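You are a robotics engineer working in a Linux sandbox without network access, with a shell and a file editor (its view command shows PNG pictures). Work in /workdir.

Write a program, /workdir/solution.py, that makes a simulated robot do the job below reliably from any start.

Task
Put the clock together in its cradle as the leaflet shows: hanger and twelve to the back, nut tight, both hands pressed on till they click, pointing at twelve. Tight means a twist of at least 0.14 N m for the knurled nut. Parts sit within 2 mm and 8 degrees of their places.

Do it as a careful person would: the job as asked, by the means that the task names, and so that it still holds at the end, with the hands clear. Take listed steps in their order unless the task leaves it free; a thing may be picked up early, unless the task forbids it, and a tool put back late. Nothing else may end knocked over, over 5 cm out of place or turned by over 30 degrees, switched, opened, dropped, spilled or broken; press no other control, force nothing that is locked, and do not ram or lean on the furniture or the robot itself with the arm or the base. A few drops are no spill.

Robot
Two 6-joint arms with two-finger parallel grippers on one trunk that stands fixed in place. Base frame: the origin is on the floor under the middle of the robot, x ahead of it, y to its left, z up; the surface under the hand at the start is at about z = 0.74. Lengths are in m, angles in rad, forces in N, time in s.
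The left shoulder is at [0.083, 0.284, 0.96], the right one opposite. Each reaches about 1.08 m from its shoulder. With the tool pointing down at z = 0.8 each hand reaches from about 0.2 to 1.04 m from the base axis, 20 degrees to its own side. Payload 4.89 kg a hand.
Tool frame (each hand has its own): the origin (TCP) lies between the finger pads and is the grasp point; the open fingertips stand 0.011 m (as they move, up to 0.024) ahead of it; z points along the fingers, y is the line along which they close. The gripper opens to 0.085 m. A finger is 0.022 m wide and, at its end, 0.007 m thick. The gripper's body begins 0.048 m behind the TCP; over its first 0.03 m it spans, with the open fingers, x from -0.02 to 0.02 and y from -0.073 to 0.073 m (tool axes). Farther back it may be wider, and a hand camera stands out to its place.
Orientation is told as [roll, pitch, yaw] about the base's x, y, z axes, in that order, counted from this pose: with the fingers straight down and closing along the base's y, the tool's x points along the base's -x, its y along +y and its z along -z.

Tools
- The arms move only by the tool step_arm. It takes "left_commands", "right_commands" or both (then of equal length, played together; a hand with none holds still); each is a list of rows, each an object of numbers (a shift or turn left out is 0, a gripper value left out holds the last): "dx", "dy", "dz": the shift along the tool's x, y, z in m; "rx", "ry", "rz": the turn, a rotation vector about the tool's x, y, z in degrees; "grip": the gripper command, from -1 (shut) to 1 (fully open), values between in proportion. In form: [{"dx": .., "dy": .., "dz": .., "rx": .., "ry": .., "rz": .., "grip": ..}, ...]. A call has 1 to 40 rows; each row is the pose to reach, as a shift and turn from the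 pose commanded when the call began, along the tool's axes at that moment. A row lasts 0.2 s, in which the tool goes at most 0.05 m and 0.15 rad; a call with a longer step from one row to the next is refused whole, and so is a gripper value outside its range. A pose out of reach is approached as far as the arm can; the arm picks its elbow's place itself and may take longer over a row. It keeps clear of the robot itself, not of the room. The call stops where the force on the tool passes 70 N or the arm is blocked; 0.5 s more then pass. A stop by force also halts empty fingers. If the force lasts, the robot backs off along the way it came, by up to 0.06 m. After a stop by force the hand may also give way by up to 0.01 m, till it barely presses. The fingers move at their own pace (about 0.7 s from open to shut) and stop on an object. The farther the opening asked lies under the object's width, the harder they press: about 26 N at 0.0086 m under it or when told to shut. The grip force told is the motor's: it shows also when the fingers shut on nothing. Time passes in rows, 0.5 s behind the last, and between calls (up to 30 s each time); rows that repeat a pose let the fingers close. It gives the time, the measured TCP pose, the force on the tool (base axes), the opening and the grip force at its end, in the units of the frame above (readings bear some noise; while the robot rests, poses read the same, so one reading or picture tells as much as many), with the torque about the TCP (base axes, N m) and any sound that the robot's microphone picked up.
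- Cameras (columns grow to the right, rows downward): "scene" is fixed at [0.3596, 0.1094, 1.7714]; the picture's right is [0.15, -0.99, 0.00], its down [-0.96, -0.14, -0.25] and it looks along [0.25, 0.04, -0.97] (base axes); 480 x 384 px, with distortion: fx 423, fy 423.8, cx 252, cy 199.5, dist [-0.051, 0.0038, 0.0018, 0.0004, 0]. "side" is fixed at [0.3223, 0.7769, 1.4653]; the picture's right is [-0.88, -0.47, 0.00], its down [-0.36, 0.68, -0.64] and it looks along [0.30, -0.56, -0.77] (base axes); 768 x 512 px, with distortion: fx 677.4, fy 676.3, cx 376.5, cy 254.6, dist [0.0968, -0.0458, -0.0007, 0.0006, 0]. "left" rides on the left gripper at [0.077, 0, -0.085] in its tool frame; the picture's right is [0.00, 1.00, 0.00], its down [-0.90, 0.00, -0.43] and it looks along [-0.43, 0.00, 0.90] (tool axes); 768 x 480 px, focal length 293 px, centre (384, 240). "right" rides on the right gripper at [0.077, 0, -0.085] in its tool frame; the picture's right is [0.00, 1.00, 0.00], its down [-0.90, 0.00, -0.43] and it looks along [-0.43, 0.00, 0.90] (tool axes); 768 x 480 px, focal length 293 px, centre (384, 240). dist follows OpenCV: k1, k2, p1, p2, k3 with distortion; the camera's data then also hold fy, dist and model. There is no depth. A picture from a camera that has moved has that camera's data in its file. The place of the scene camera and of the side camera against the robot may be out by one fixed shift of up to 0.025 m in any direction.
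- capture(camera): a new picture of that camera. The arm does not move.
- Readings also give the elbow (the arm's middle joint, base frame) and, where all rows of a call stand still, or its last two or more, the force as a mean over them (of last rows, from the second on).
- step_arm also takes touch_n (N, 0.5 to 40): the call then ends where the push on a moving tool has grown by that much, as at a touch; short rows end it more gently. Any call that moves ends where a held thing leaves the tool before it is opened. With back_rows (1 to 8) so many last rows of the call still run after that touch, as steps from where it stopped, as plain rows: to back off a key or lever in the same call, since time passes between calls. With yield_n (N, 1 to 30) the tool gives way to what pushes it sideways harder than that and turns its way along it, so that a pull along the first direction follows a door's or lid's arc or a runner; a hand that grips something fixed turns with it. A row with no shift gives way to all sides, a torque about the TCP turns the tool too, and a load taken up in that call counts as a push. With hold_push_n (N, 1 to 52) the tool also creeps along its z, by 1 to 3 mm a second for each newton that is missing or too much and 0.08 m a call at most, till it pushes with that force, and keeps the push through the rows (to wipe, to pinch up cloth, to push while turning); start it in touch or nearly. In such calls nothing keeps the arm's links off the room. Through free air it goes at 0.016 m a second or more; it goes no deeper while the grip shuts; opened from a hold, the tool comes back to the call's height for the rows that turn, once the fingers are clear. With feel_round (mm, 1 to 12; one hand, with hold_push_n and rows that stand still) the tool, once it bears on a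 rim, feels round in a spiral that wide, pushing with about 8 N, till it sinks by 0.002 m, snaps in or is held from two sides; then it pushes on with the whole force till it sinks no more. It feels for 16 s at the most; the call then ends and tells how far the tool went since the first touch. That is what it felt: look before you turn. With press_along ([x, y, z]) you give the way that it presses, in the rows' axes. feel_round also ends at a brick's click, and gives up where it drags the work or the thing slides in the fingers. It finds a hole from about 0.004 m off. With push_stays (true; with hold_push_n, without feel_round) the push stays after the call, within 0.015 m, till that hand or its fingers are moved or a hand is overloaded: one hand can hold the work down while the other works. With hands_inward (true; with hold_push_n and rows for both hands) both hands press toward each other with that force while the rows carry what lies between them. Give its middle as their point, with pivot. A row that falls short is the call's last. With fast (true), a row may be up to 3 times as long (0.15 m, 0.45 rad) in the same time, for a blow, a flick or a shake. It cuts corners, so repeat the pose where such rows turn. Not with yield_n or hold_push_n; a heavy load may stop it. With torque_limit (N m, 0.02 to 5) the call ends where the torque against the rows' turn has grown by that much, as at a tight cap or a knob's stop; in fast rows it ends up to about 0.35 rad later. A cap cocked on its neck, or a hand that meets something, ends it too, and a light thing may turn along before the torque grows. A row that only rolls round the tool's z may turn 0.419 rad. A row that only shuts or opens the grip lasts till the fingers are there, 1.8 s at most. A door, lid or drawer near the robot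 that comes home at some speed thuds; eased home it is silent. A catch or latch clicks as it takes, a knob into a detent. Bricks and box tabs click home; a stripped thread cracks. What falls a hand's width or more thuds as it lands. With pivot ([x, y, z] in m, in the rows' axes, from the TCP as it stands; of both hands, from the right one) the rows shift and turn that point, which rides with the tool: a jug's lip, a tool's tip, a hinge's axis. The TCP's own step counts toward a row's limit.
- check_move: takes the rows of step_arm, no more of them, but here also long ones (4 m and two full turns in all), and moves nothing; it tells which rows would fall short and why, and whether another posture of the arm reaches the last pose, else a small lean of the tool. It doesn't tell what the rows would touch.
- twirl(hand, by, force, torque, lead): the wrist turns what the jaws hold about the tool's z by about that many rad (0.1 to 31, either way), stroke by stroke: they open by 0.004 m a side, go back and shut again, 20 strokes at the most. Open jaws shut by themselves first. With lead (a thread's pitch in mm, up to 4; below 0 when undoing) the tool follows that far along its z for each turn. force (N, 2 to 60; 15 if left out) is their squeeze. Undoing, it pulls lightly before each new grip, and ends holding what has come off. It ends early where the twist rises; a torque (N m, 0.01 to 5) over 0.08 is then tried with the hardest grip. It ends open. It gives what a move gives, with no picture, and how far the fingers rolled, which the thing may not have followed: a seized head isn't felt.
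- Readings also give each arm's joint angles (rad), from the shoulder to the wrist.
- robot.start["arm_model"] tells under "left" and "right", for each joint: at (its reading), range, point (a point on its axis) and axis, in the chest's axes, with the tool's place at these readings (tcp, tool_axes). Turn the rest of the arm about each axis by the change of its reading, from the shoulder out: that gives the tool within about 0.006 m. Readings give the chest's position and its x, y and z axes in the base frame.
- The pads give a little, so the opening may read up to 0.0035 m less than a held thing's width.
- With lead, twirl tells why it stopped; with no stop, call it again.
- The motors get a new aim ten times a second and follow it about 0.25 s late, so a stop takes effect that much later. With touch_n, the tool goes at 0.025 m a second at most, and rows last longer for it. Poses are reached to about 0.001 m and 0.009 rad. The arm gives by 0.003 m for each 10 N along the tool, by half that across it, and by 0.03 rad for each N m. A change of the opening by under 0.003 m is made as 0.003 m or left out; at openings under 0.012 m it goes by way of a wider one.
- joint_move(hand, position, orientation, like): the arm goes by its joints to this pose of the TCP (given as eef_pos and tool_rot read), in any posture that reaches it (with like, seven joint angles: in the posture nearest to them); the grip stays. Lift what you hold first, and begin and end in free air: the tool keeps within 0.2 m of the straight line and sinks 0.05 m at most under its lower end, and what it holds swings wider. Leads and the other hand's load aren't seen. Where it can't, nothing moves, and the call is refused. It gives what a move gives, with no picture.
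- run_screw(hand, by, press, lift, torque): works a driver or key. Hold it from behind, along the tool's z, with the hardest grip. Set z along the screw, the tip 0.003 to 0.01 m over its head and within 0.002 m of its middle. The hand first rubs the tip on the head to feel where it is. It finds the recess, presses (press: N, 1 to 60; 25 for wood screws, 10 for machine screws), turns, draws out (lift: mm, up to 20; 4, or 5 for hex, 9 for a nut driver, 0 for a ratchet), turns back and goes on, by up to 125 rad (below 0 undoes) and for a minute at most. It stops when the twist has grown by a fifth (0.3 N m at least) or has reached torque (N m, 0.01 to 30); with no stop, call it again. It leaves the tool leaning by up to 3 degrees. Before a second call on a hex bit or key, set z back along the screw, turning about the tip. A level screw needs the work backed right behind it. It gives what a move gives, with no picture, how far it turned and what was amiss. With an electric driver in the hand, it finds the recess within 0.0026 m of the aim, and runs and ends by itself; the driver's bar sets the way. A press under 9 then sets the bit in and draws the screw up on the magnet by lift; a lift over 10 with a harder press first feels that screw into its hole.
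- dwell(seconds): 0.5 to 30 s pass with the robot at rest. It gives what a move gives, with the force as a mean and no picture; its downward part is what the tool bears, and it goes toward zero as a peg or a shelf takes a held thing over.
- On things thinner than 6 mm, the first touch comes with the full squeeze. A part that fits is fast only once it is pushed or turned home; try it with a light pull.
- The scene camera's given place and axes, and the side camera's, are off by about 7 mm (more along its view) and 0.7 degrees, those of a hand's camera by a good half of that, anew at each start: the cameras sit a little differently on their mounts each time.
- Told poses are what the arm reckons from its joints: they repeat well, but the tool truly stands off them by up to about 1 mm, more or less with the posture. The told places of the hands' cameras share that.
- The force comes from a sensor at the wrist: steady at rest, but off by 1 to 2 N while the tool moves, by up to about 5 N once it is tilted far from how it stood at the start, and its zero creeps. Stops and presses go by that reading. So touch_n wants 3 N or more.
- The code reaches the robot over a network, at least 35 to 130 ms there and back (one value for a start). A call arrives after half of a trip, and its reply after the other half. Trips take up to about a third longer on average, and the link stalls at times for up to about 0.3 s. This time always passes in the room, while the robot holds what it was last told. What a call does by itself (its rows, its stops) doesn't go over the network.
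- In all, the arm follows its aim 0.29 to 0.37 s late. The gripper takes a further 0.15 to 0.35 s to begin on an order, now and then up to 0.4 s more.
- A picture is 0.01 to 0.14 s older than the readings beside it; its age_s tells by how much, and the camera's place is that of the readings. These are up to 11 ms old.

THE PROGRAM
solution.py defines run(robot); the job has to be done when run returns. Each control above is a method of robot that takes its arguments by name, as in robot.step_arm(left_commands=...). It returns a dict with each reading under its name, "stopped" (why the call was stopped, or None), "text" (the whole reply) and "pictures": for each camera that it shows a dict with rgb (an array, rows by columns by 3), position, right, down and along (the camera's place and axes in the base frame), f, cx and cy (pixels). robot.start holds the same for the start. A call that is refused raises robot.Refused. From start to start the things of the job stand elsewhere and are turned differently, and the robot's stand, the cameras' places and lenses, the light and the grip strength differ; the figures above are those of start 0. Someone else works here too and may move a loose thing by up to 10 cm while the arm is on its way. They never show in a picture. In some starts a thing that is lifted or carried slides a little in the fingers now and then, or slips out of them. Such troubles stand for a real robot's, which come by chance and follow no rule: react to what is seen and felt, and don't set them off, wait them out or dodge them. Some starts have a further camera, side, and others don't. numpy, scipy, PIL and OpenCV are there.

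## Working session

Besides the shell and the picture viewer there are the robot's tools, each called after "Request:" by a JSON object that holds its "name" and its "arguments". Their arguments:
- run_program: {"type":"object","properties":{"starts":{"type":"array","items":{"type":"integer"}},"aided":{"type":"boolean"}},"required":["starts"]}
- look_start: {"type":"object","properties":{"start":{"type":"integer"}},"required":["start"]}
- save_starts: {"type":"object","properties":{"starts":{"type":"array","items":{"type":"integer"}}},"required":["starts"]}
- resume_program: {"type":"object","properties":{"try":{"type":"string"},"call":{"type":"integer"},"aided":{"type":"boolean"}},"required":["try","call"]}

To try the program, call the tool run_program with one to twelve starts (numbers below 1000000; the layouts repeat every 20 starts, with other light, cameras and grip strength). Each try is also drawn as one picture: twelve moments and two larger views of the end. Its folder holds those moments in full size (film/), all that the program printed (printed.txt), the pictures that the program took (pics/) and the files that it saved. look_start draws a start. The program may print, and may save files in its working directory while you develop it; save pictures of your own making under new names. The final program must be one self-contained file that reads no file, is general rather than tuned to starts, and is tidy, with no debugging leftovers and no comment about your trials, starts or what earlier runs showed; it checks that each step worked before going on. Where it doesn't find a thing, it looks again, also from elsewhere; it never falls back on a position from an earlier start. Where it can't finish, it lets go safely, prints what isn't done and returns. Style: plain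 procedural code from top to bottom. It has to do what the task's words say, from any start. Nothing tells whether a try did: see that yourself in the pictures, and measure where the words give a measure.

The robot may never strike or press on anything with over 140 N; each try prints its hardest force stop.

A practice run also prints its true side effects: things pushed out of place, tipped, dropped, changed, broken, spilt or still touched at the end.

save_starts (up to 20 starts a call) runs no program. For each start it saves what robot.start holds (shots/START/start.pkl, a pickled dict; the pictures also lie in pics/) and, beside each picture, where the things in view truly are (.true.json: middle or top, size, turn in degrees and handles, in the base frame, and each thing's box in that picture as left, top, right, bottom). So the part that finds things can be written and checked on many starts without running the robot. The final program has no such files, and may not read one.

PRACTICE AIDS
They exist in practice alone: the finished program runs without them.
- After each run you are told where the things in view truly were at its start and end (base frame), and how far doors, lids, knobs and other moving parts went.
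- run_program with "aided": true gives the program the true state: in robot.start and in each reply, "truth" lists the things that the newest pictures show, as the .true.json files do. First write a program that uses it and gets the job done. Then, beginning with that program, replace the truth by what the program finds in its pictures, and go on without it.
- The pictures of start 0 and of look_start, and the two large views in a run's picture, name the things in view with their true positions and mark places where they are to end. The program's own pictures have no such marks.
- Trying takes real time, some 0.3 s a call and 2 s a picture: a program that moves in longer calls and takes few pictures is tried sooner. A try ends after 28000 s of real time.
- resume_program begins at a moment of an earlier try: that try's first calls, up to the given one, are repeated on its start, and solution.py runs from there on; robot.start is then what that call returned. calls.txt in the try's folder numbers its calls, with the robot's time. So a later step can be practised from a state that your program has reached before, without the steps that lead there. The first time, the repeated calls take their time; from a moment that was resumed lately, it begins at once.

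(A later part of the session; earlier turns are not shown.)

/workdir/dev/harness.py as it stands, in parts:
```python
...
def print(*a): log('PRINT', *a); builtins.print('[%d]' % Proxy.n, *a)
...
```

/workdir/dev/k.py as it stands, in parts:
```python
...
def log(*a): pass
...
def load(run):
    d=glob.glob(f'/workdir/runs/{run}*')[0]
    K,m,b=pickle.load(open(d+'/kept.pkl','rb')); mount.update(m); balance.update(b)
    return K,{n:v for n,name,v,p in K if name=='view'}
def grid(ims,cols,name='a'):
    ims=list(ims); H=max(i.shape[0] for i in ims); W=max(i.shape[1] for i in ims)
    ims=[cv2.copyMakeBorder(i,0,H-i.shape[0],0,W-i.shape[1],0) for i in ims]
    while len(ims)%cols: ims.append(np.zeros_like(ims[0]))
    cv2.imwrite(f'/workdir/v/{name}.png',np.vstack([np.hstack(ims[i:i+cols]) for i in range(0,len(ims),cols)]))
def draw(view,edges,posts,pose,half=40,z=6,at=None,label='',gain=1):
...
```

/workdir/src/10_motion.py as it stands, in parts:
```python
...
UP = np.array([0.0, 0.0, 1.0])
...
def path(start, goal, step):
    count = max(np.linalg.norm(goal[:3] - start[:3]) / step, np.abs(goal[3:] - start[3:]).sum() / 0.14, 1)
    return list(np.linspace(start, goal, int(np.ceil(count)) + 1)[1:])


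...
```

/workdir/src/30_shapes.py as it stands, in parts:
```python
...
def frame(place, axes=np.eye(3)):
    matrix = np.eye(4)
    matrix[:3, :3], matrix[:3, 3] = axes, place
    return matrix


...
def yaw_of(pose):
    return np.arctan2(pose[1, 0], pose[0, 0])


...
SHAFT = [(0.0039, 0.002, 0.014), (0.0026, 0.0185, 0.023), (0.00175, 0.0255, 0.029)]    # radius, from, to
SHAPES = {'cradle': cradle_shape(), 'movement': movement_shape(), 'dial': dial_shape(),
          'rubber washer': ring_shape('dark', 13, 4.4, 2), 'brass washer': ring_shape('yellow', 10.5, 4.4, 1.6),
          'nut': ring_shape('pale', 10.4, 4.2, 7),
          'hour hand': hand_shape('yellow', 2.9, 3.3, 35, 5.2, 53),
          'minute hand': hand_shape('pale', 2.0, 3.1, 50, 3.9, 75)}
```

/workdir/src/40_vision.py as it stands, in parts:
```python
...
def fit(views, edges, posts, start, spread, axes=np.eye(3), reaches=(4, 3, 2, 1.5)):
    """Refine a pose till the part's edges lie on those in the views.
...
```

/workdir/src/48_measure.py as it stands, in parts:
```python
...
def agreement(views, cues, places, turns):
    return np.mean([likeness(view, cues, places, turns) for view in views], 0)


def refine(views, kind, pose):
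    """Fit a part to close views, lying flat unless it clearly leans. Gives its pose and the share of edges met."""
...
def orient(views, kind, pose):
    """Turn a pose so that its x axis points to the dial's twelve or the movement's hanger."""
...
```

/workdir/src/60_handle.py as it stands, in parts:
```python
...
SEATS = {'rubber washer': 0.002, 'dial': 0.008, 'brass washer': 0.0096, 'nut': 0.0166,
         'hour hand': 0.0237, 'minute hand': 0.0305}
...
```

```bash
cd /workdir; sed -n '/checkpoint nut/,$p' runs/020_start9/log.txt | cut -c1-220 | head -50; grep -E "^(25[0-9]|26[0-4]) " runs/020_start9/trace.txt | cut -c1-260
```

```text
[202] ==== checkpoint nut robot t 344.200 real 414.451
[206] locate nut [ 638.4 -485.4  750.8] yaw -0.4 tilt 26.4
[211] low look [ 638.3 -485.5  751.1] yaw -0.5 tilt 26.3 0.808 yaw -74.264
[211]       truth nut [ 638. -484.  748.] yaw -165.000 tilt 29 z [0.74, 0.757]
[213] at depth False [ 0.7 -0.   0.3  1.3  2.3 -0.9] 0.825
[213]       truth nut [ 638. -484.  748.] yaw -165.000 tilt 29 z [0.74, 0.757]
[216] in hand nut [-0.4 -0.  18.5] was [-0.  -0.7 18.5] [ 639.  -485.7  770.3] yaw -0.4 tilt 26.9 support 0.771
[216]       truth nut in hand [ 638. -484.  768.] yaw -162.000 tilt 29 z [0.759, 0.777]
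[218] in hand nut [-0.7 -0.1 18.4] was [-0.4 -0.  18.5] [635.6 -30.2 864.2] yaw 72.1 tilt 0.5 support 0.719
[218]       truth nut in hand [635. -30. 861.] yaw -78.000 tilt 4 z [0.857, 0.866]
[220] lowered [-0.4  0.3  0.6 -9.  -4.   6.2]
[238]     238 twirl r t582 p[636.  -30.4 853.7] r[  0.1   0.3 -19.5] F[ 0.5  1.  -1.3] w31.2 g0 {'by': 6.283185307179586, 'force': 15, 'torque': 0.2, 'lead': 1.0} | fingers rolled: 0.244 strokes: 2 stopped: the twist at 
[246] on seat nut [635.  -30.2 834.5] yaw 0.2 tilt 0.0 off [-1.  -0.2  0.6] askew 0.000 support 0.738
[246]       truth nut [635. -30. 831.] yaw -93.000 tilt 0 z [0.827, 0.835]
[246]       truth nut [635. -30. 831.] yaw -93.000 tilt 0 z [0.827, 0.835]
[246] dial [635.5 -30.6 825.9] yaw -1.0 tilt 0.0
[246] ==== checkpoint hour hand robot t 592.500 real 1086.950
[250] locate hour hand [ 610.6 -364.6  759.6] yaw 18.2 tilt 0.0
[254] low look [ 610.6 -364.5  759.9] yaw 18.1 tilt 0.0 0.818 yaw 18.155
[254]       truth hour hand [ 628. -359.  758.] yaw 18.000 tilt 0 z [0.755, 0.761]
[256] at depth False [-0.1 -0.   0.2  2.  -3.   0.1] 0.746
[256]       truth hour hand [ 628. -359.  758.] yaw 18.000 tilt 0 z [0.755, 0.761]
[259] in hand hour hand [ 0.4 -0.  18.3] was [-0.1 -0.1 18.3] [ 610.1 -364.3  779.8] yaw 18.4 tilt 0.3 support 0.782
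[259]       truth hour hand in hand [ 627. -359.  778.] yaw 18.000 tilt 1 z [0.774, 0.781]
[260]     260 step_arm r t619 p[ 628.4 -121.7  919.7] r[-0.4  0.2  4.3] F[ 0.7  0.9 -0.7] w0.0 g28  | heard: thud stopped in row 11 (right hand): the held thing left the tool; the commanded pose is now the measured one
[260] PRINT With the hour hand: the right arm stopped: stopped in row 11 (right hand): the held thing left the tool; the commanded pose is now the measured one.
[270] on seat hour hand [635.4 -29.8 841.9] yaw -0.6 tilt 0.0 off [0.3 0.4 0.9] askew 0.323 support 0.387
[270]       truth hour hand [ 726. -318.  743.] yaw -58.000 tilt 0 z [0.74, 0.746]
[270]       truth hour hand [ 726. -318.  743.] yaw -58.000 tilt 0 z [0.74, 0.746]
[277] miss right [-0.2 -0.3  2.8  2.   3.   2. ]
[278] PRINT With the hour hand: the hour hand did not click.
[287] on seat hour hand [635.6 -29.8 842. ] yaw -0.4 tilt 0.0 off [ 0.2 -0.   1. ] askew 0.613 support 0.385
[287]       truth hour hand [ 726. -318.  743.] yaw -58.000 tilt 0 z [0.74, 0.746]
[287]       truth hour hand [ 726. -318.  743.] yaw -58.000 tilt 0 z [0.74, 0.746]
[294] miss right [-0.1 -0.3  2.2  0.   3.  -1. ]
[295] PRINT With the hour hand: the hour hand did not click.
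[304] on seat hour hand [635.7 -30.  841.7] yaw -0.6 tilt 0.0 off [ 0.1 -0.1  0.7] askew 0.356 support 0.383
[304]       truth hour hand [ 726. -318.  743.] yaw -58.000 tilt 0 z [0.74, 0.746]
[304]       truth hour hand [ 726. -318.  743.] yaw -58.000 tilt 0 z [0.74, 0.746]
[311] miss right [-0.2 -0.4  2.3  0.   2.   2. ]
[312] PRINT With the hour hand: the hour hand did not click.
[321] on seat hour hand [635.8 -29.9 841.9] yaw -0.2 tilt 0.0 off [0.  0.1 0.9] askew 0.748 support 0.399
[321]       truth hour hand [ 726. -318.  743.] yaw -58.000 tilt 0 z [0.74, 0.746]
[321]       truth hour hand [ 726. -318.  743.] yaw -58.000 tilt 0 z [0.74, 0.746]
[328] miss right [-0.5  0.   2.4  2.   2.   0. ]
[329] PRINT With the hour hand: the hour hand did not click.
[331] PRINT Not done: hour hand, minute hand (the hour hand could not be fitted).
[335] miss right [-1.6  0.7  0.4  2.  -4.  -5. ]
[336] end, real 1326.518
251 step_arm r t602 p[ 605.6 -360.   885.3] r[  0.   -0.1 -57.3] F[ 0.7  1.4 -0.6] w27.2 g0  | 
252 step_arm r t606 p[ 610.8 -364.4  893.8] r[ 0.1 -0.2 18.2] F[ 1.   0.6 -0.1] w27.2 g0  | 
253 step_arm r t610 p[ 610.3 -364.4  799. ] r[ 0.1 -0.2 18.2] F[ 0.9  0.8 -0.2] w27.2 g0 {'touch_n': 4.0} | 
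255 step_arm r t612 p[ 610.5 -364.5  778.2] r[ 0.1 -0.2 18.2] F[0.5 0.8 0. ] w27.2 g0 {'touch_n': 4.0} | 
257 step_arm r t614 p[ 610.5 -364.5  778.2] r[ 0.1 -0.2 18.2] F[ 0.5  0.6 -0.1] w14.5 g38  | 
258 step_arm r t616 p[ 610.4 -364.2  798.1] r[ 0.1 -0.2 18.2] F[ 1.2  0.9 -0.4] w14.5 g38  | 
260 step_arm r t619 p[ 628.4 -121.7  919.7] r[-0.4  0.2  4.3] F[ 0.7  0.9 -0.7] w0.0 g28  | heard: thud stopped in row 11 (right hand): the held thing left the tool; the commanded pose is now the measured one
261 step_arm r t620 p[ 628.4 -121.6  919.6] r[-0.3  0.2  4.3] F[ 0.8  0.6 -0.5] w0.0 g27  | 
262 step_arm l t621 p[ 399.2  659.7 1059.2] r[-0.2  0.   0.1] F[ 0.1  1.2 -0.1] w85.3 g0  | 
263 step_arm r t622 p[ 628.4 -121.6  919.7] r[-0.3  0.2  4.3] F[ 0.9  0.  -0.5] w0.0 g27  | 
264 step_arm r t624 p[ 628.4 -121.6  919.7] r[-0.3  0.2  4.3] F[ 1.   0.2 -0.7] w49.5 g0  | 
```

View /workdir/runs/020_start0/film.png

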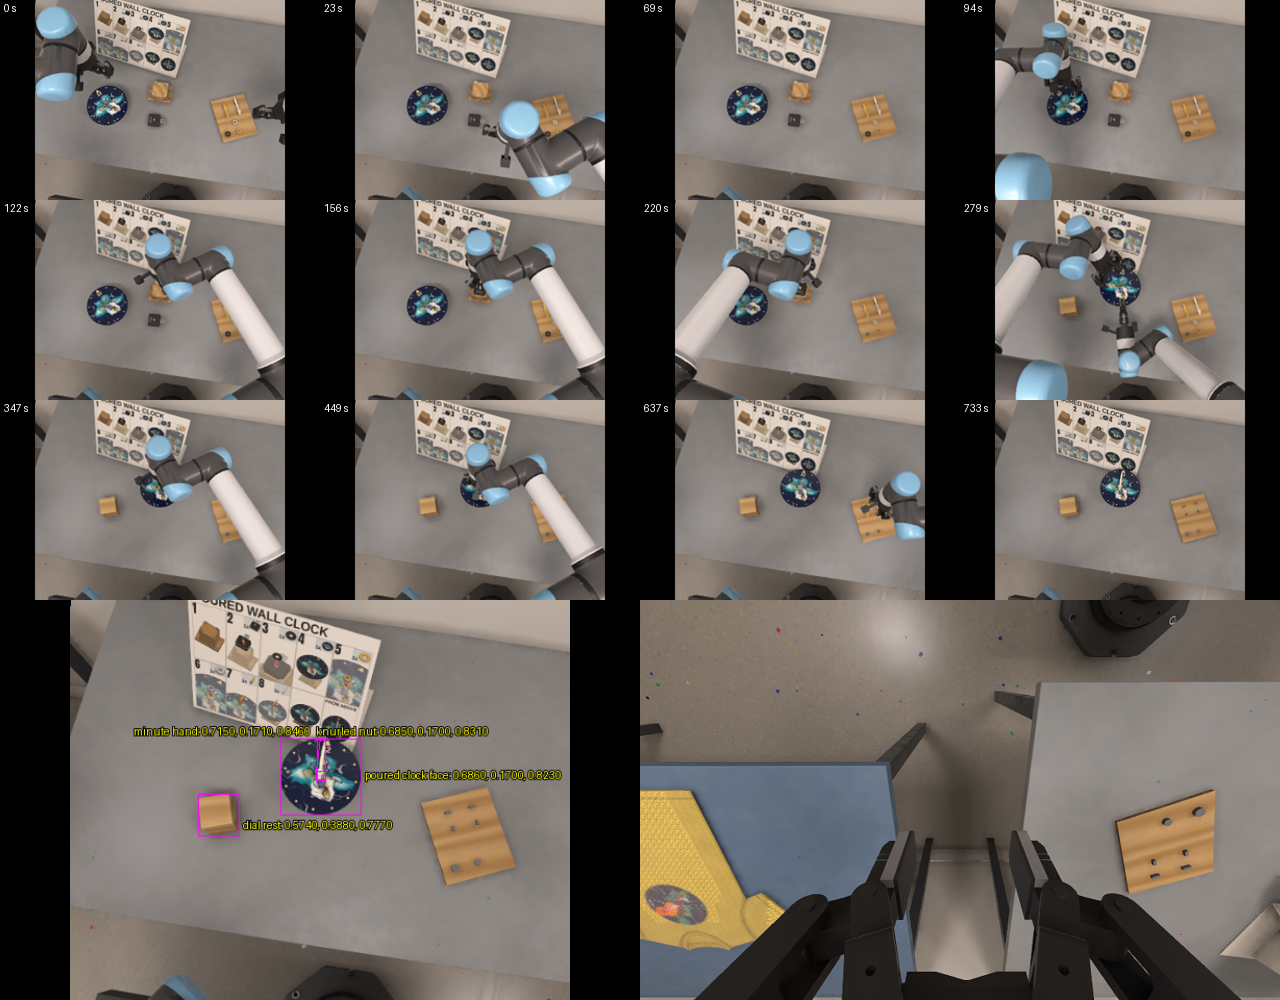

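```bash
cd /workdir; for s in 11 16 14; do echo == $s; grep -v -E "truth|checkpoint|dial seen|low look|at depth|in hand" runs/020_start$s/log.txt | cut -c1-170 | sed -n '9,$p'; done; grep -E "^(22[5-9]) " runs/020_start0/trace.txt | cut -c1-200
```

```text
== 11
[18] miss right [ 0.7  1.4 -1.5 -1.   2.   7. ]
[20] locate rubber washer [ 774.7 -102.9  750.6] yaw -0.0 tilt 0.0
[33] miss right [ -3.   -0.2  -0.2   2.  -39.7  -4. ]
[34] miss right [ -3.3  -0.2  -0.9   2.  -38.7  -3. ]
[41] cal right [-2.4  2.2  0.1 -1.4 -8.8  0.2] 10 0.204
[45] locate dial [661.6 364.  827.1] yaw 1.8 tilt 0.0
[65] cal left [-1.2 -2.   6.8 -1.8  2.3  0.8] 59 0.200
[69] locate movement [803.3  56.2 754.6] yaw 96.5 tilt 0.0
[73] locate cradle [735.6 170.4 803. ] yaw 0.2 tilt 0.0
[86] lowered [ 0.3 -0.3 -0.8 -2.   0.   4.4]
[93] miss right [ 1.4 -1.3  1.4  2.   2.   2. ]
[99] on seat movement [735.5 170.  816.7] yaw 0.3 tilt 0.0 off [-0.2 -0.5 -0.7] askew 0.019 support 0.636
[103] locate rubber washer [ 777.  -100.3  756.5] yaw 0.0 tilt 0.0
[116] lowered [ 0.1 -0.3  0.8  5.   0.  -6.6]
[125] rubber line 0.237
[126] miss right [ 325.6  761.2  -72.5   -3.    -9.  1004. ]
[128] miss right [-2.6  1.   2.1 -4.   0.  -2. ]
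[134] left movement [735.5 170.7 817.2] yaw 0.5 tilt 0.0 0.625
[138] locate dial [662.  362.2 820.2] yaw 1.7 tilt 0.0
[138] plan [592.8 322.2 817.5] [ 90.   0. -60.] 0.045
[144] miss right [ 1.7 -0.7 -1.5  5.2 -5.   0.2]
[177] on seat dial [735.  169.9 825.2] yaw 0.3 tilt 0.0 off [-0.4 -0.1  0.4] askew 0.035 support 0.692
[181] locate brass washer [ 771.  -154.7  755.9] yaw -0.0 tilt 0.0
[194] lowered [-0.3 -0.   1.1  3.   0.  -2.6]
[203] on seat brass washer [734.9 170.3 827.5] yaw 0.3 tilt 0.0 off [-0.5  0.4  1.1] askew 0.000 support 0.661
[207] locate nut [ 627.7 -280.1  746.9] yaw -3.8 tilt 0.0
[217] miss right [-0.1 -0.2  1.9  3.   2.   0.4]
[221] lowered [-0.2 -0.1  1.7  2.  -5.   0.4]
[222] pushed {'yield_n': 1.0} [-0.2 -0.1  1.6  2.  -7.   0.4]
[223]     223 step_arm r t394 p[734.8 168.7 858.4] r[ 0.8 -0.3  0.3] F[ 0.1  1.4 -0.9] w20.3 g27 {'hold_push_n': 7.0, 'feel_round': 2.5} | the right tool went since the f
[223] pushed {'feel_round': 2.5} [-0.6 -1.   1.7 14.  -5.   0.4]
[225] miss right [-0.1 -0.8  3.9  0.   0.   0. ]
[242]     242 twirl r t600 p[734.9 169.9 852. ] r[  0.3   0.1 -20.2] F[-0.6 -0.3 -1.1] w31.7 g0 {'by': 6.283185307179586, 'force': 15, 'torque': 0.2, 'lead': 1.0} | finge
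[250] on seat nut [735.  169.8 834.6] yaw 0.3 tilt 0.0 off [-0.5 -0.1  1.3] askew 0.000 support 0.645
[250] dial [735.7 170.1 825. ] yaw 1.0 tilt 0.0
[251] miss right [216.3 411.9 -68.8   0.   -5.  600. ]
[266] miss right [-0.1 -1.1 -1.1  5.   1.  -5. ]
[270] locate hour hand [ 863.8 -134.8  759.8] yaw -6.4 tilt 0.0
[283] lowered [ 0.2  0.1  0.6 -2.  -4.  -0.9]
[284]     284 step_arm r t674 p[734.9 169.8 858.9] r[ 0.  -0.4  1.3] F[-2.2 -2.  15.4] w14.4 g27 {'hold_push_n': 15.0} | heard: snap
[293] on seat hour hand [735.4 169.8 841.4] yaw 0.8 tilt 0.0 off [0.4 0.  1. ] askew 0.200 support 0.654
[294] miss right [  215.8   411.3   -67.4     3.      0.  -1400. ]
[305] miss right [ 1.4  0.4  0.5 -2.   0.   0. ]
[308] miss right [-1.2  0.7 -1.   5.  -2.   0. ]
[314] locate minute hand [ 857.4 -194.5  759.8] yaw -6.3 tilt 0.0
[327] lowered [-0.3 -0.1  0.4 -4.  -3.   1. ]
[328]     328 step_arm r t756 p[735.4 170.3 866.5] r[ 0.  -0.4  1.2] F[-1.8 -1.6 15. ] w14.4 g27 {'hold_push_n': 15.0} | heard: snap
[337] on seat minute hand [735.4 169.9 847.7] yaw 1.0 tilt 0.0 off [0.  0.1 0.5] askew 0.017 support 0.701
[337] PRINT The clock is put together.
[340] miss right [ 325.3  761.3  -77.7    0.     3.  -998. ]
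[342] miss right [-2.   0.7  0.2  0.  -2.  -3. ]
[342] end, real 1305.179
== 16
[19] locate rubber washer [704.2 -89.  752.7] yaw 0.0 tilt 0.0
[39] cal right [  1.   -2.1  -1.1  -7.9 -11.1  -8.1] 10 0.168
[43] locate dial [606.3 272.3 818.3] yaw 15.9 tilt 0.0
[63] cal left [ 2.8 -0.6 -0.9 -5.2 -6.2  4.8] 58 0.260
[67] locate movement [731.9 193.2 755.1] yaw -7.9 tilt 0.0
[71] locate cradle [685.6  70.  803.5] yaw 0.1 tilt 0.0
[84] lowered [ 0.3 -0.2  4.6 -3.  -3.  -3. ]
[85] pushed {'yield_n': 1.0} [ 0.4 -0.2 -1.4 -3.  -3.  -3. ]
[90] miss left [-1.4 -1.5  3.   7.   4.   2. ]
[93] miss right [ 1.2 -0.9  0.4  2.   0.  -3. ]
[99] on seat movement [684.9  69.9 817.6] yaw -0.1 tilt 0.0 off [-0.7 -0.1 -0.4] askew 0.155 support 0.760
[103] locate rubber washer [704.8 -88.7 756.8] yaw -3.8 tilt 0.0
[116] lowered [ 0.6 -0.2 11.8  0.  -3.  -6.1]
[117] pushed {'yield_n': 1.0} [ 0.8 -0.1  0.2  0.   0.  -6.1]
[126] rubber line 0.467
[130] miss left [ 0.8  0.1  1.3 -7.  -2.  -4. ]
[137] left movement [685.8  70.4 817.1] yaw 0.1 tilt 0.0 0.642
[141] locate dial [604.5 272.6 820. ] yaw 14.5 tilt 0.0
[141] plan [539.  226.7 817.3] [ 90.   0. -55.] 0.045
[147] miss right [ 2.4 -0.4 -1.3  3.2 -7.  -3.1]
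[181] on seat dial [685.9  71.  826. ] yaw 0.5 tilt 0.0 off [1.  1.1 0.4] askew 0.581 support 0.836
[185] locate brass washer [ 682.3 -138.8  756.7] yaw -0.0 tilt 0.0
[198] lowered [ 0.4  0.1  0.2  0.   4.  -1.1]
[207] on seat brass washer [685.6  69.8 827.3] yaw -0.1 tilt 0.0 off [ 0.7 -0.1  0.1] askew 0.000 support 0.762
[208] miss right [-0.5 -0.   1.6  0.   4.   0. ]
[212] locate nut [ 524.  -410.4  747.1] yaw -3.8 tilt 0.0
[225] lowered [-0.   0.1  0.8  2.  -4.  -1.1]
[243]     243 twirl r t595 p[685.   69.9 852.9] r[ -0.3  -0.2 -15.6] F[0.4 0.1 0.2] w31.5 g0 {'by': 6.283185307179586, 'force': 15, 'torque': 0.2, 'lead': 1.0} | fingers 
[251] on seat nut [685.4  69.8 834.5] yaw -0.1 tilt 0.0 off [ 0.5 -0.1  0.3] askew 0.000 support 0.723
[251] dial [686.   69.9 826. ] yaw -1.6 tilt 0.0
[255] locate hour hand [ 776.7 -148.6  760.4] yaw -24.2 tilt 0.0
[268] lowered [ 0.1 -0.2 -0.1  1.   2.   0.8]
[269]     269 step_arm r t637 p[685.7  69.8 859. ] r[ 0.1  0.  -0.5] F[-2.4 -1.6 16.1] w14.5 g34 {'hold_push_n': 15.0} | heard: snap
[278] on seat hour hand [686.   69.7 841.7] yaw -1.5 tilt 0.0 off [ 0.6 -0.1  0.4] askew 0.064 support 0.699
[282] locate minute hand [ 752.2 -203.2  759.7] yaw -24.2 tilt 0.0
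[295] lowered [-0.2 -0.4 -0.1 -6.   2.  -2.3]
[296]     296 step_arm r t682 p[685.7  70.  866.9] r[-0.2 -0.1 -1. ] F[-2.5 -1.3 14.1] w14.5 g34 {'hold_push_n': 15.0} | heard: snap
[305] on seat minute hand [685.9  70.1 848. ] yaw -1.8 tilt 0.0 off [-0.1  0.4 -0.1] askew 0.240 support 0.723
[305] PRINT The clock is put together.
[309] miss right [ 1.3 -1.3 -0.6  2.   0.  -4. ]
[310] end, real 1245.340
== 14
[19] locate rubber washer [ 645.  -163.2  746. ] yaw -0.0 tilt 0.0
[39] cal right [-0.2 -1.3 -4.6  0.4  0.9  4.2] 10 0.169
[41] miss right [-1.1 -0.3 -1.5  2.   0.  -4. ]
[44] locate dial [731.8 291.8 819.7] yaw -2.3 tilt 0.0
[64] cal left [ 0.6 -0.7  0.5  3.9 -4.6  5.4] 57 0.231
[71] locate movement [842.9 -14.5 754.2] yaw 32.4 tilt 0.0
[75] locate cradle [784.3  70.  802.5] yaw 0.1 tilt 0.0
[88] lowered [-0.  -0.3 -0.9  0.   0.  -0.2]
[97] on seat movement [784.3  70.3 815.9] yaw -0.1 tilt 0.0 off [ 0.   0.3 -1.1] askew 0.168 support 0.607
[101] locate rubber washer [ 643.  -164.8  755.3] yaw -3.8 tilt 0.0
[114] lowered [ 0.2 -0.3  1.3  2.   3.  -3.7]
[115] pushed {'yield_n': 1.0} [ 0.1 -0.3  1.2  0.   2.  -3.7]
[124] rubber line 0.224
[133] left movement [784.6  69.9 817. ] yaw -0.3 tilt 0.0 0.612
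[137] locate dial [732.1 289.9 819.9] yaw -3.1 tilt 0.0
[137] plan [656.9 262.5 817.2] [ 90.   0. -70.] 0.045
[143] miss right [-1.6  0.8 -0.1 -5.8  0.   4.7]
[177] on seat dial [784.5  71.  824.3] yaw 0.5 tilt 0.0 off [0.2 0.7 0.3] askew 0.532 support 0.711
[181] locate brass washer [ 637.4 -219.6  755.4] yaw -0.0 tilt 0.0
[194] lowered [0.2 0.2 1.2 5.  2.  1.3]
[203] on seat brass washer [784.2  69.9 827. ] yaw -0.1 tilt 0.0 off [-0.1 -0.4  1.5] askew 0.000 support 0.688
[207] locate nut [ 710.2 -387.3  746.1] yaw -0.0 tilt 0.0
[220] lowered [ 0.1  0.3  1.5  0.  -2.  -2.7]
[221] pushed {'yield_n': 1.0} [ 0.1  0.4  1.4  2.  -2.  -2.7]
[222]     222 step_arm r t413 p[784.9  70.6 858.2] r[-0.2  0.1 -0.2] F[-0.1 -1.9  1.4] w20.4 g28 {'hold_push_n': 7.0, 'feel_round': 2.5} | the right tool went since the f
[222] pushed {'feel_round': 2.5} [ 0.6  0.6  1.7 -3.   2.  -1.7]
[224] miss right [ 0.5 -0.2  3.2  0.   0.   0. ]
[241]     241 twirl r t626 p[783.7  70.3 851.3] r[  0.1   0.2 -21.2] F[-0.2 -1.1  0.7] w31.5 g0 {'by': 6.283185307179586, 'force': 15, 'torque': 0.2, 'lead': 1.0} | finge
[249] on seat nut [784.4  70.3 833.7] yaw -0.1 tilt 0.0 off [ 0.1 -0.   1.2] askew 0.000 support 0.671
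[249] dial [784.7  70.8 823.9] yaw 0.9 tilt 0.0
[253] locate hour hand [ 730.1 -199.4  759.3] yaw -5.9 tilt 0.0
[266] lowered [ 0.1 -0.1  0.4  5.  -2.  -5.9]
[267]     267 step_arm r t671 p[785.   70.1 858.3] r[ 0.3 -0.3  0.6] F[-2.  -2.7 14.4] w14.4 g29 {'hold_push_n': 15.0} | heard: snap
[276] on seat hour hand [784.9  70.4 840.5] yaw 0.4 tilt 0.0 off [0.6 0.1 0.8] askew 0.493 support 0.661
[280] locate minute hand [ 724.  -258.8  758.9] yaw -5.9 tilt 0.0
[293] lowered [-0.  -0.1  0.4  1.   3.   2.2]
[301]     301 step_arm r t734 p[784.8  70.4 872.1] r[0.  0.  0.9] F[-4.3 -4.6 22.6] w7.2 g1 {'hold_push_n': 23.0} | heard: snap
[309] on seat minute hand [785.2  70.5 846.8] yaw 2.2 tilt 0.0 off [0.3 0.1 0.3] askew 1.376 support 0.685
[309] PRINT The clock is put together.
[313] miss right [-1.9  1.1 -0.5  2.  -2.  -1. ]
[314] end, real 1328.245
225 step_arm r t399 p[685.7 168.8 882.6] r[ 0.1 -0.3  0. ] F[ 0.3 -0.4 -2.2] w20.4 g25  | 
227 step_arm r t400 p[685.7 168.9 882.6] r[ 0.1 -0.3  0. ] F[ 0.4 -0.2 -2.3] w20.4 g26  | 
228 step_arm r t402 p[685.9 169.7 865.3] r[ 0.1 -0.2  0. ] F[ 0.  -0.2 -2.2] w20.4 g26 {'touch_n': 4.0} | stopped in row 7 (right hand): the force on the tool changed by as much as was asked; the comm
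229 step_arm r t405 p[683.7 168.9 860.3] r[ 0.2  0.1 -0.3] F[2.5 1.  2.3] w20.4 g26 {'hold_push_n': 7.0, 'yield_n': 1.0} | 
```

```bash
cd /workdir; cat > dev/t17.py <<'E'
import sys; sys.path.insert(0,'dev')
from k import *
import re
ORDER=['movement','rubber washer','dial','brass washer','nut','hour hand','minute hand']
def seats(run):
    K,V=load(run); d=glob.glob(f'runs/{run}*')[0]; out={}
    for l in open(d+'/log.txt'):
        m=re.match(r'\[(\d+)\] (on seat ([a-z ]+) \[|rubber line)',l)
        if m:
            n=int(m.group(1)); kind=m.group(3) or 'rubber washer'
            ns=[k for k in sorted(V) if k<=n][-3:]
            ps=[p for k,name,v,p in K if k==n and name==kind]
            out.setdefault(kind,([V[k] for k in ns],ps[0] if ps else None))
    return out
if __name__=='__main__':
  for run in sys.argv[1:]:
    S=seats(run)
    nut=S['nut'][1]; ref=nut[:3,3]-0.0166*UP
    print(run)
    for i,kind in enumerate(ORDER):
        if kind not in S or i<2: continue
        views,pose=S[kind]
        seat=frame(ref+SEATS[kind]*UP)
        res=[]
        for vs in (views,S[ORDER[i-1]][0]):
            p,s=refine(vs,kind,seat)
            res.append('%.2f a%.2f %s'%(s,agreement(vs,SHAPES[kind]['cues'],p[None,:3,3],p[None,:3,:3])[0],(p[:3,3]-seat[:3,3])*1000))
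        print('  ',kind,'present',res[0],'absent',res[1])
    sh=SHAPES['movement']; views,pose=S['movement']
    sp=[.003]*3+[1e-5,1e-5,.1]
    print('   mov all',(pose[:3,3]-ref)*1000,'top+posts',(fit(views,sh['edges'][:1],SHAFT,pose,sp)[0][:3,3]-ref)*1000,'posts',(fit(views,[],SHAFT,pose,sp)[0][:3,3]-ref)*1000,'top',(fit(views,sh['edges'][:1],[],pose,sp)[0][:3,3]-ref)*1000)
    for kind in ('rubber washer','dial','brass washer','nut'):
        views=S[kind][0]; posts=SHAFT[1:] if kind=='nut' else [(0.0039,0.0105,0.014)]+SHAFT[1:]
        p,s=fit(views,[],posts,frame(pose[:3,3]),[.002,.002,1e-5,1e-5,1e-5,1e-5]); q,s2=fit(views,[],posts,frame(ref),[.002,.002,1e-5,1e-5,1e-5,1e-5])
        print('   posts in',kind,(p[:3,3]-ref)*1000,'%.2f'%s,'with true z',(q[:3,3]-ref)*1000)
    views=S['nut'][0]; print('   dial',[round(np.degrees(yaw_of(refine(views,'dial',orient(views,'dial',S['dial'][1]))[0])),1)], round(np.degrees(yaw_of(orient(views,'dial',S['dial'][1]))),1))
E
python3 dev/t17.py 020_start0 020_start9 020_start11 020_start14 020_start16
```

```text
020_start0
   dial present 0.85 a0.78 [ 0.11 -0.18  0.22] absent 0.04 a-0.01 [1.96 0.9  0.75]
   brass washer present 0.70 a0.15 [0.04 0.05 0.16] absent 0.44 a-0.35 [0.03 0.3  0.87]
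   nut present 0.74 a0.61 [-0.   -0.    0.01] absent 0.61 a-0.38 [-0.17  0.01 -6.82]
   hour hand present 0.70 a0.85 [0.45 0.07 0.25] absent 0.39 a-0.38 [-0.51  0.9   1.96]
   minute hand present 0.75 a0.57 [ 0.42  0.35 -0.2 ] absent 0.58 a-0.27 [ 0.14 -0.01 -6.19]
   mov all [ 0.44  0.07 -0.78] top+posts [ 0.16 -0.31 -0.7 ] posts [ 0.21 -0.37 -0.85] top [ 0.2  -0.32 -0.72]
   posts in rubber washer [-0.61 -0.33 -0.78] 0.56 with true z [-0.6 -0.3  0. ]
   posts in dial [-0.19 -0.54 -0.78] 0.68 with true z [-0.19 -0.5   0.  ]
   posts in brass washer [-0.14 -0.36 -0.78] 0.76 with true z [-0.15 -0.37 -0.  ]
   posts in nut [ 0.04 -0.16 -0.78] 0.79 with true z [ 0.02 -0.17  0.  ]
   dial [np.float64(-3.0)] -3.0
020_start9
   dial present 0.81 a0.80 [ 1.44 -0.29  0.01] absent 0.03 a-0.01 [-1.19  0.58 -2.71]
   brass washer present 0.77 a0.20 [ 1.22 -0.25 -0.09] absent 0.44 a-0.33 [ 1.23  0.31 -0.05]
   nut present 0.74 a0.65 [-0. -0. -0.] absent 0.64 a-0.45 [ 1.06 -0.2  -7.26]
   hour hand present 0.35 a-0.33 [-0.54  1.33  2.61] absent 0.37 a-0.35 [-0.35  1.03  2.6 ]
   mov all [ 0.74  0.33 -0.62] top+posts [ 0.63  0.26 -0.4 ] posts [ 0.53  0.34 -0.68] top [ 0.73  0.23 -0.48]
   posts in rubber washer [ 0.47  0.14 -0.62] 0.61 with true z [ 0.35  0.09 -0.  ]
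   posts in dial [ 0.51  0.29 -0.62] 0.62 with true z [0.42 0.31 0.  ]
   posts in brass washer [ 0.67  0.17 -0.62] 0.76 with true z [0.66 0.18 0.  ]
   posts in nut [-0.15 -0.13 -0.62] 0.76 with true z [-0.1  -0.11  0.  ]
   dial [np.float64(-1.0)] -0.4
020_start11
   dial present 0.69 a0.79 [ 0.06  0.07 -0.87] absent 0.00 a-0.00 [2.2  2.33 3.42]
   brass washer present 0.66 a0.05 [-0.04  0.52 -0.16] absent 0.40 a0.12 [2.05 2.11 3.06]
   nut present 0.65 a0.67 [ 0.01 -0.01  0.03] absent 0.53 a-0.44 [-1.23  0.74 -4.02]
   hour hand present 0.65 a0.73 [ 0.39  0.   -0.34] absent 0.32 a-0.32 [-0.57  0.32  1.16]
   minute hand present 0.70 a0.58 [ 0.41  0.1  -0.8 ] absent 0.55 a-0.38 [ 0.07 -0.19 -6.29]
   mov all [ 0.38  0.01 -1.3 ] top+posts [-0.23  0.18 -0.91] posts [-0.48  0.31 -1.35] top [ 0.07  0.15 -1.16]
   posts in rubber washer [-0.01 -0.63 -1.3 ] 0.42 with true z [-0.72 -0.02  0.  ]
   posts in dial [-0.49  0.19 -1.3 ] 0.55 with true z [-0.53  0.16  0.  ]
   posts in brass washer [ 0.1   0.24 -1.3 ] 0.69 with true z [0.07 0.2  0.  ]
   posts in nut [-0.17 -0.17 -1.3 ] 0.64 with true z [ 0.04 -0.11  0.  ]
   dial [np.float64(-2.9)] -3.2
020_start14
   dial present 0.71 a0.81 [ 0.16  0.72 -0.88] absent 0.02 a-0.01 [ 2.16 -0.76  1.47]
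   brass washer present 0.69 a0.11 [-0.19 -0.35  0.27] absent 0.44 a-0.34 [-0.41  0.46  0.52]
   nut present 0.67 a0.62 [-0.   -0.01 -0.  ] absent 0.55 a-0.50 [-0.35 -0.3  -6.8 ]
   hour hand present 0.66 a0.81 [ 0.57  0.14 -0.35] absent 0.32 a-0.38 [-0.65  1.02  2.78]
   minute hand present 0.69 a0.56 [ 0.85  0.2  -0.86] absent 0.50 a-0.28 [ 0.3   0.2  -6.21]
   mov all [ 0.58  0.13 -1.21] top+posts [-1.    0.03 -0.99] posts [-1.26 -0.25 -1.25] top [-0.87  0.04 -1.09]
   posts in rubber washer [-0.15 -0.03 -1.21] 0.42 with true z [-0.78 -0.14  0.  ]
   posts in dial [-0.75  0.71 -1.21] 0.56 with true z [-0.6   0.49  0.  ]
   posts in brass washer [-0.31  0.01 -1.21] 0.77 with true z [-0.27  0.04  0.  ]
   posts in nut [ 0.03 -0.04 -1.21] 0.79 with true z [ 0.1 -0.1  0. ]
   dial [np.float64(-3.1)] -4.0
020_start16
   dial present 0.84 a0.81 [0.53 1.23 0.14] absent 0.05 a-0.01 [ 0.4  -0.6   1.95]
   brass washer present 0.76 a0.10 [ 0.2  -0.03 -0.15] absent 0.48 a-0.38 [0.04 0.91 0.06]
   nut present 0.72 a0.60 [-0.   -0.01 -0.01] absent 0.59 a-0.47 [ 0.11  0.01 -7.29]
   hour hand present 0.70 a0.78 [ 0.6  -0.06  0.15] absent 0.37 a-0.36 [-0.44  1.12  2.15]
   minute hand present 0.72 a0.56 [ 0.5   0.3  -0.38] absent 0.57 a-0.27 [ 0.32  0.03 -6.26]
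   mov all [ 0.6  -0.06 -0.28] top+posts [-0.88  0.1  -0.22] posts [-0.86  0.08 -0.34] top [-0.87  0.1  -0.22]
   posts in rubber washer [-0.26  0.01 -0.28] 0.60 with true z [-0.22  0.02 -0.  ]
   posts in dial [-0.39  0.88 -0.28] 0.66 with true z [-0.38  0.87 -0.  ]
   posts in brass washer [ 0.    0.41 -0.28] 0.77 with true z [ 0.01  0.44 -0.  ]
   posts in nut [ 0.06 -0.12 -0.28] 0.76 with true z [ 0.05 -0.11 -0.  ]
   dial [np.float64(-1.6)] -2.0
```

```bash
cd /workdir; cat > dev/t18.py <<'E'
import sys; sys.path.insert(0,'dev')
from t17 import *
for run in sys.argv[1:]:
    S=seats(run)
    nut=S['nut'][1]; ref=nut[:3,3]-0.0166*UP
    out=[]
    for i,kind in enumerate(ORDER):
        if kind not in S or i==1: continue
        views,pose=S[kind]
        seat=frame(ref+SEATS.get(kind,0)*UP)
        out.append(kind[:4]+' '+'/'.join('%.2f'%agreement(vs,SHAPES[kind]['cues'][:1],pose[None,:3,3],pose[None,:3,:3])[0] for vs in (views,S[ORDER[max(i-1,0)]][0])))
    print(run,out)
    views,pose=S['hour hand']
    p,s=fit(views,[],SHAFT[2:],frame(ref),[.002,.002,1e-5,1e-5,1e-5,1e-5]); print('   pin',(p[:3,3]-ref)*1000,s,'hub',(pose[:3,3]-ref)*1000)
E
python3 dev/t18.py 020_start0 020_start11 020_start14 020_start16; cat > dev/t19.py <<'E'
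import sys; sys.path.insert(0,'dev')
from t17 import *
S=seats('020_start14'); ims=[]
for kind in ORDER[3:]:
    views,pose=S[kind]
    for v in views[:2]: ims.append(draw(v,SHAPES[kind]['edges'],[],pose,40,4,label=kind,gain=1.2))
grid(ims,4)
E
python3 dev/t19.py
```

```text
020_start0 ['move 0.95/0.95', 'dial 0.78/-0.01', 'bras 0.69/0.06', 'nut 0.78/-0.28', 'hour 0.93/0.18', 'minu 0.94/0.07']
   pin [1.28 0.39 0.  ] 0.7536860100276632 hub [ 0.44  0.07 23.95]
020_start11 ['move 0.97/0.97', 'dial 0.79/-0.00', 'bras 0.62/0.08', 'nut 0.78/-0.33', 'hour 0.93/0.19', 'minu 0.98/0.09']
   pin [ 1.1   0.24 -0.  ] 0.5805616105425436 hub [ 0.38  0.01 23.36]
020_start14 ['move 0.92/0.92', 'dial 0.81/-0.01', 'bras 0.67/0.10', 'nut 0.79/-0.31', 'hour 0.92/0.14', 'minu 0.96/0.18']
   pin [-1.04 -0.55 -0.  ] 0.6411844654826745 hub [ 0.58  0.13 23.33]
020_start16 ['move 0.89/0.89', 'dial 0.81/-0.00', 'bras 0.68/0.10', 'nut 0.78/-0.30', 'hour 0.91/0.14', 'minu 0.97/0.17']
   pin [-0.66  0.32  0.  ] 0.7845898994340876 hub [ 0.6  -0.06 23.86]
```

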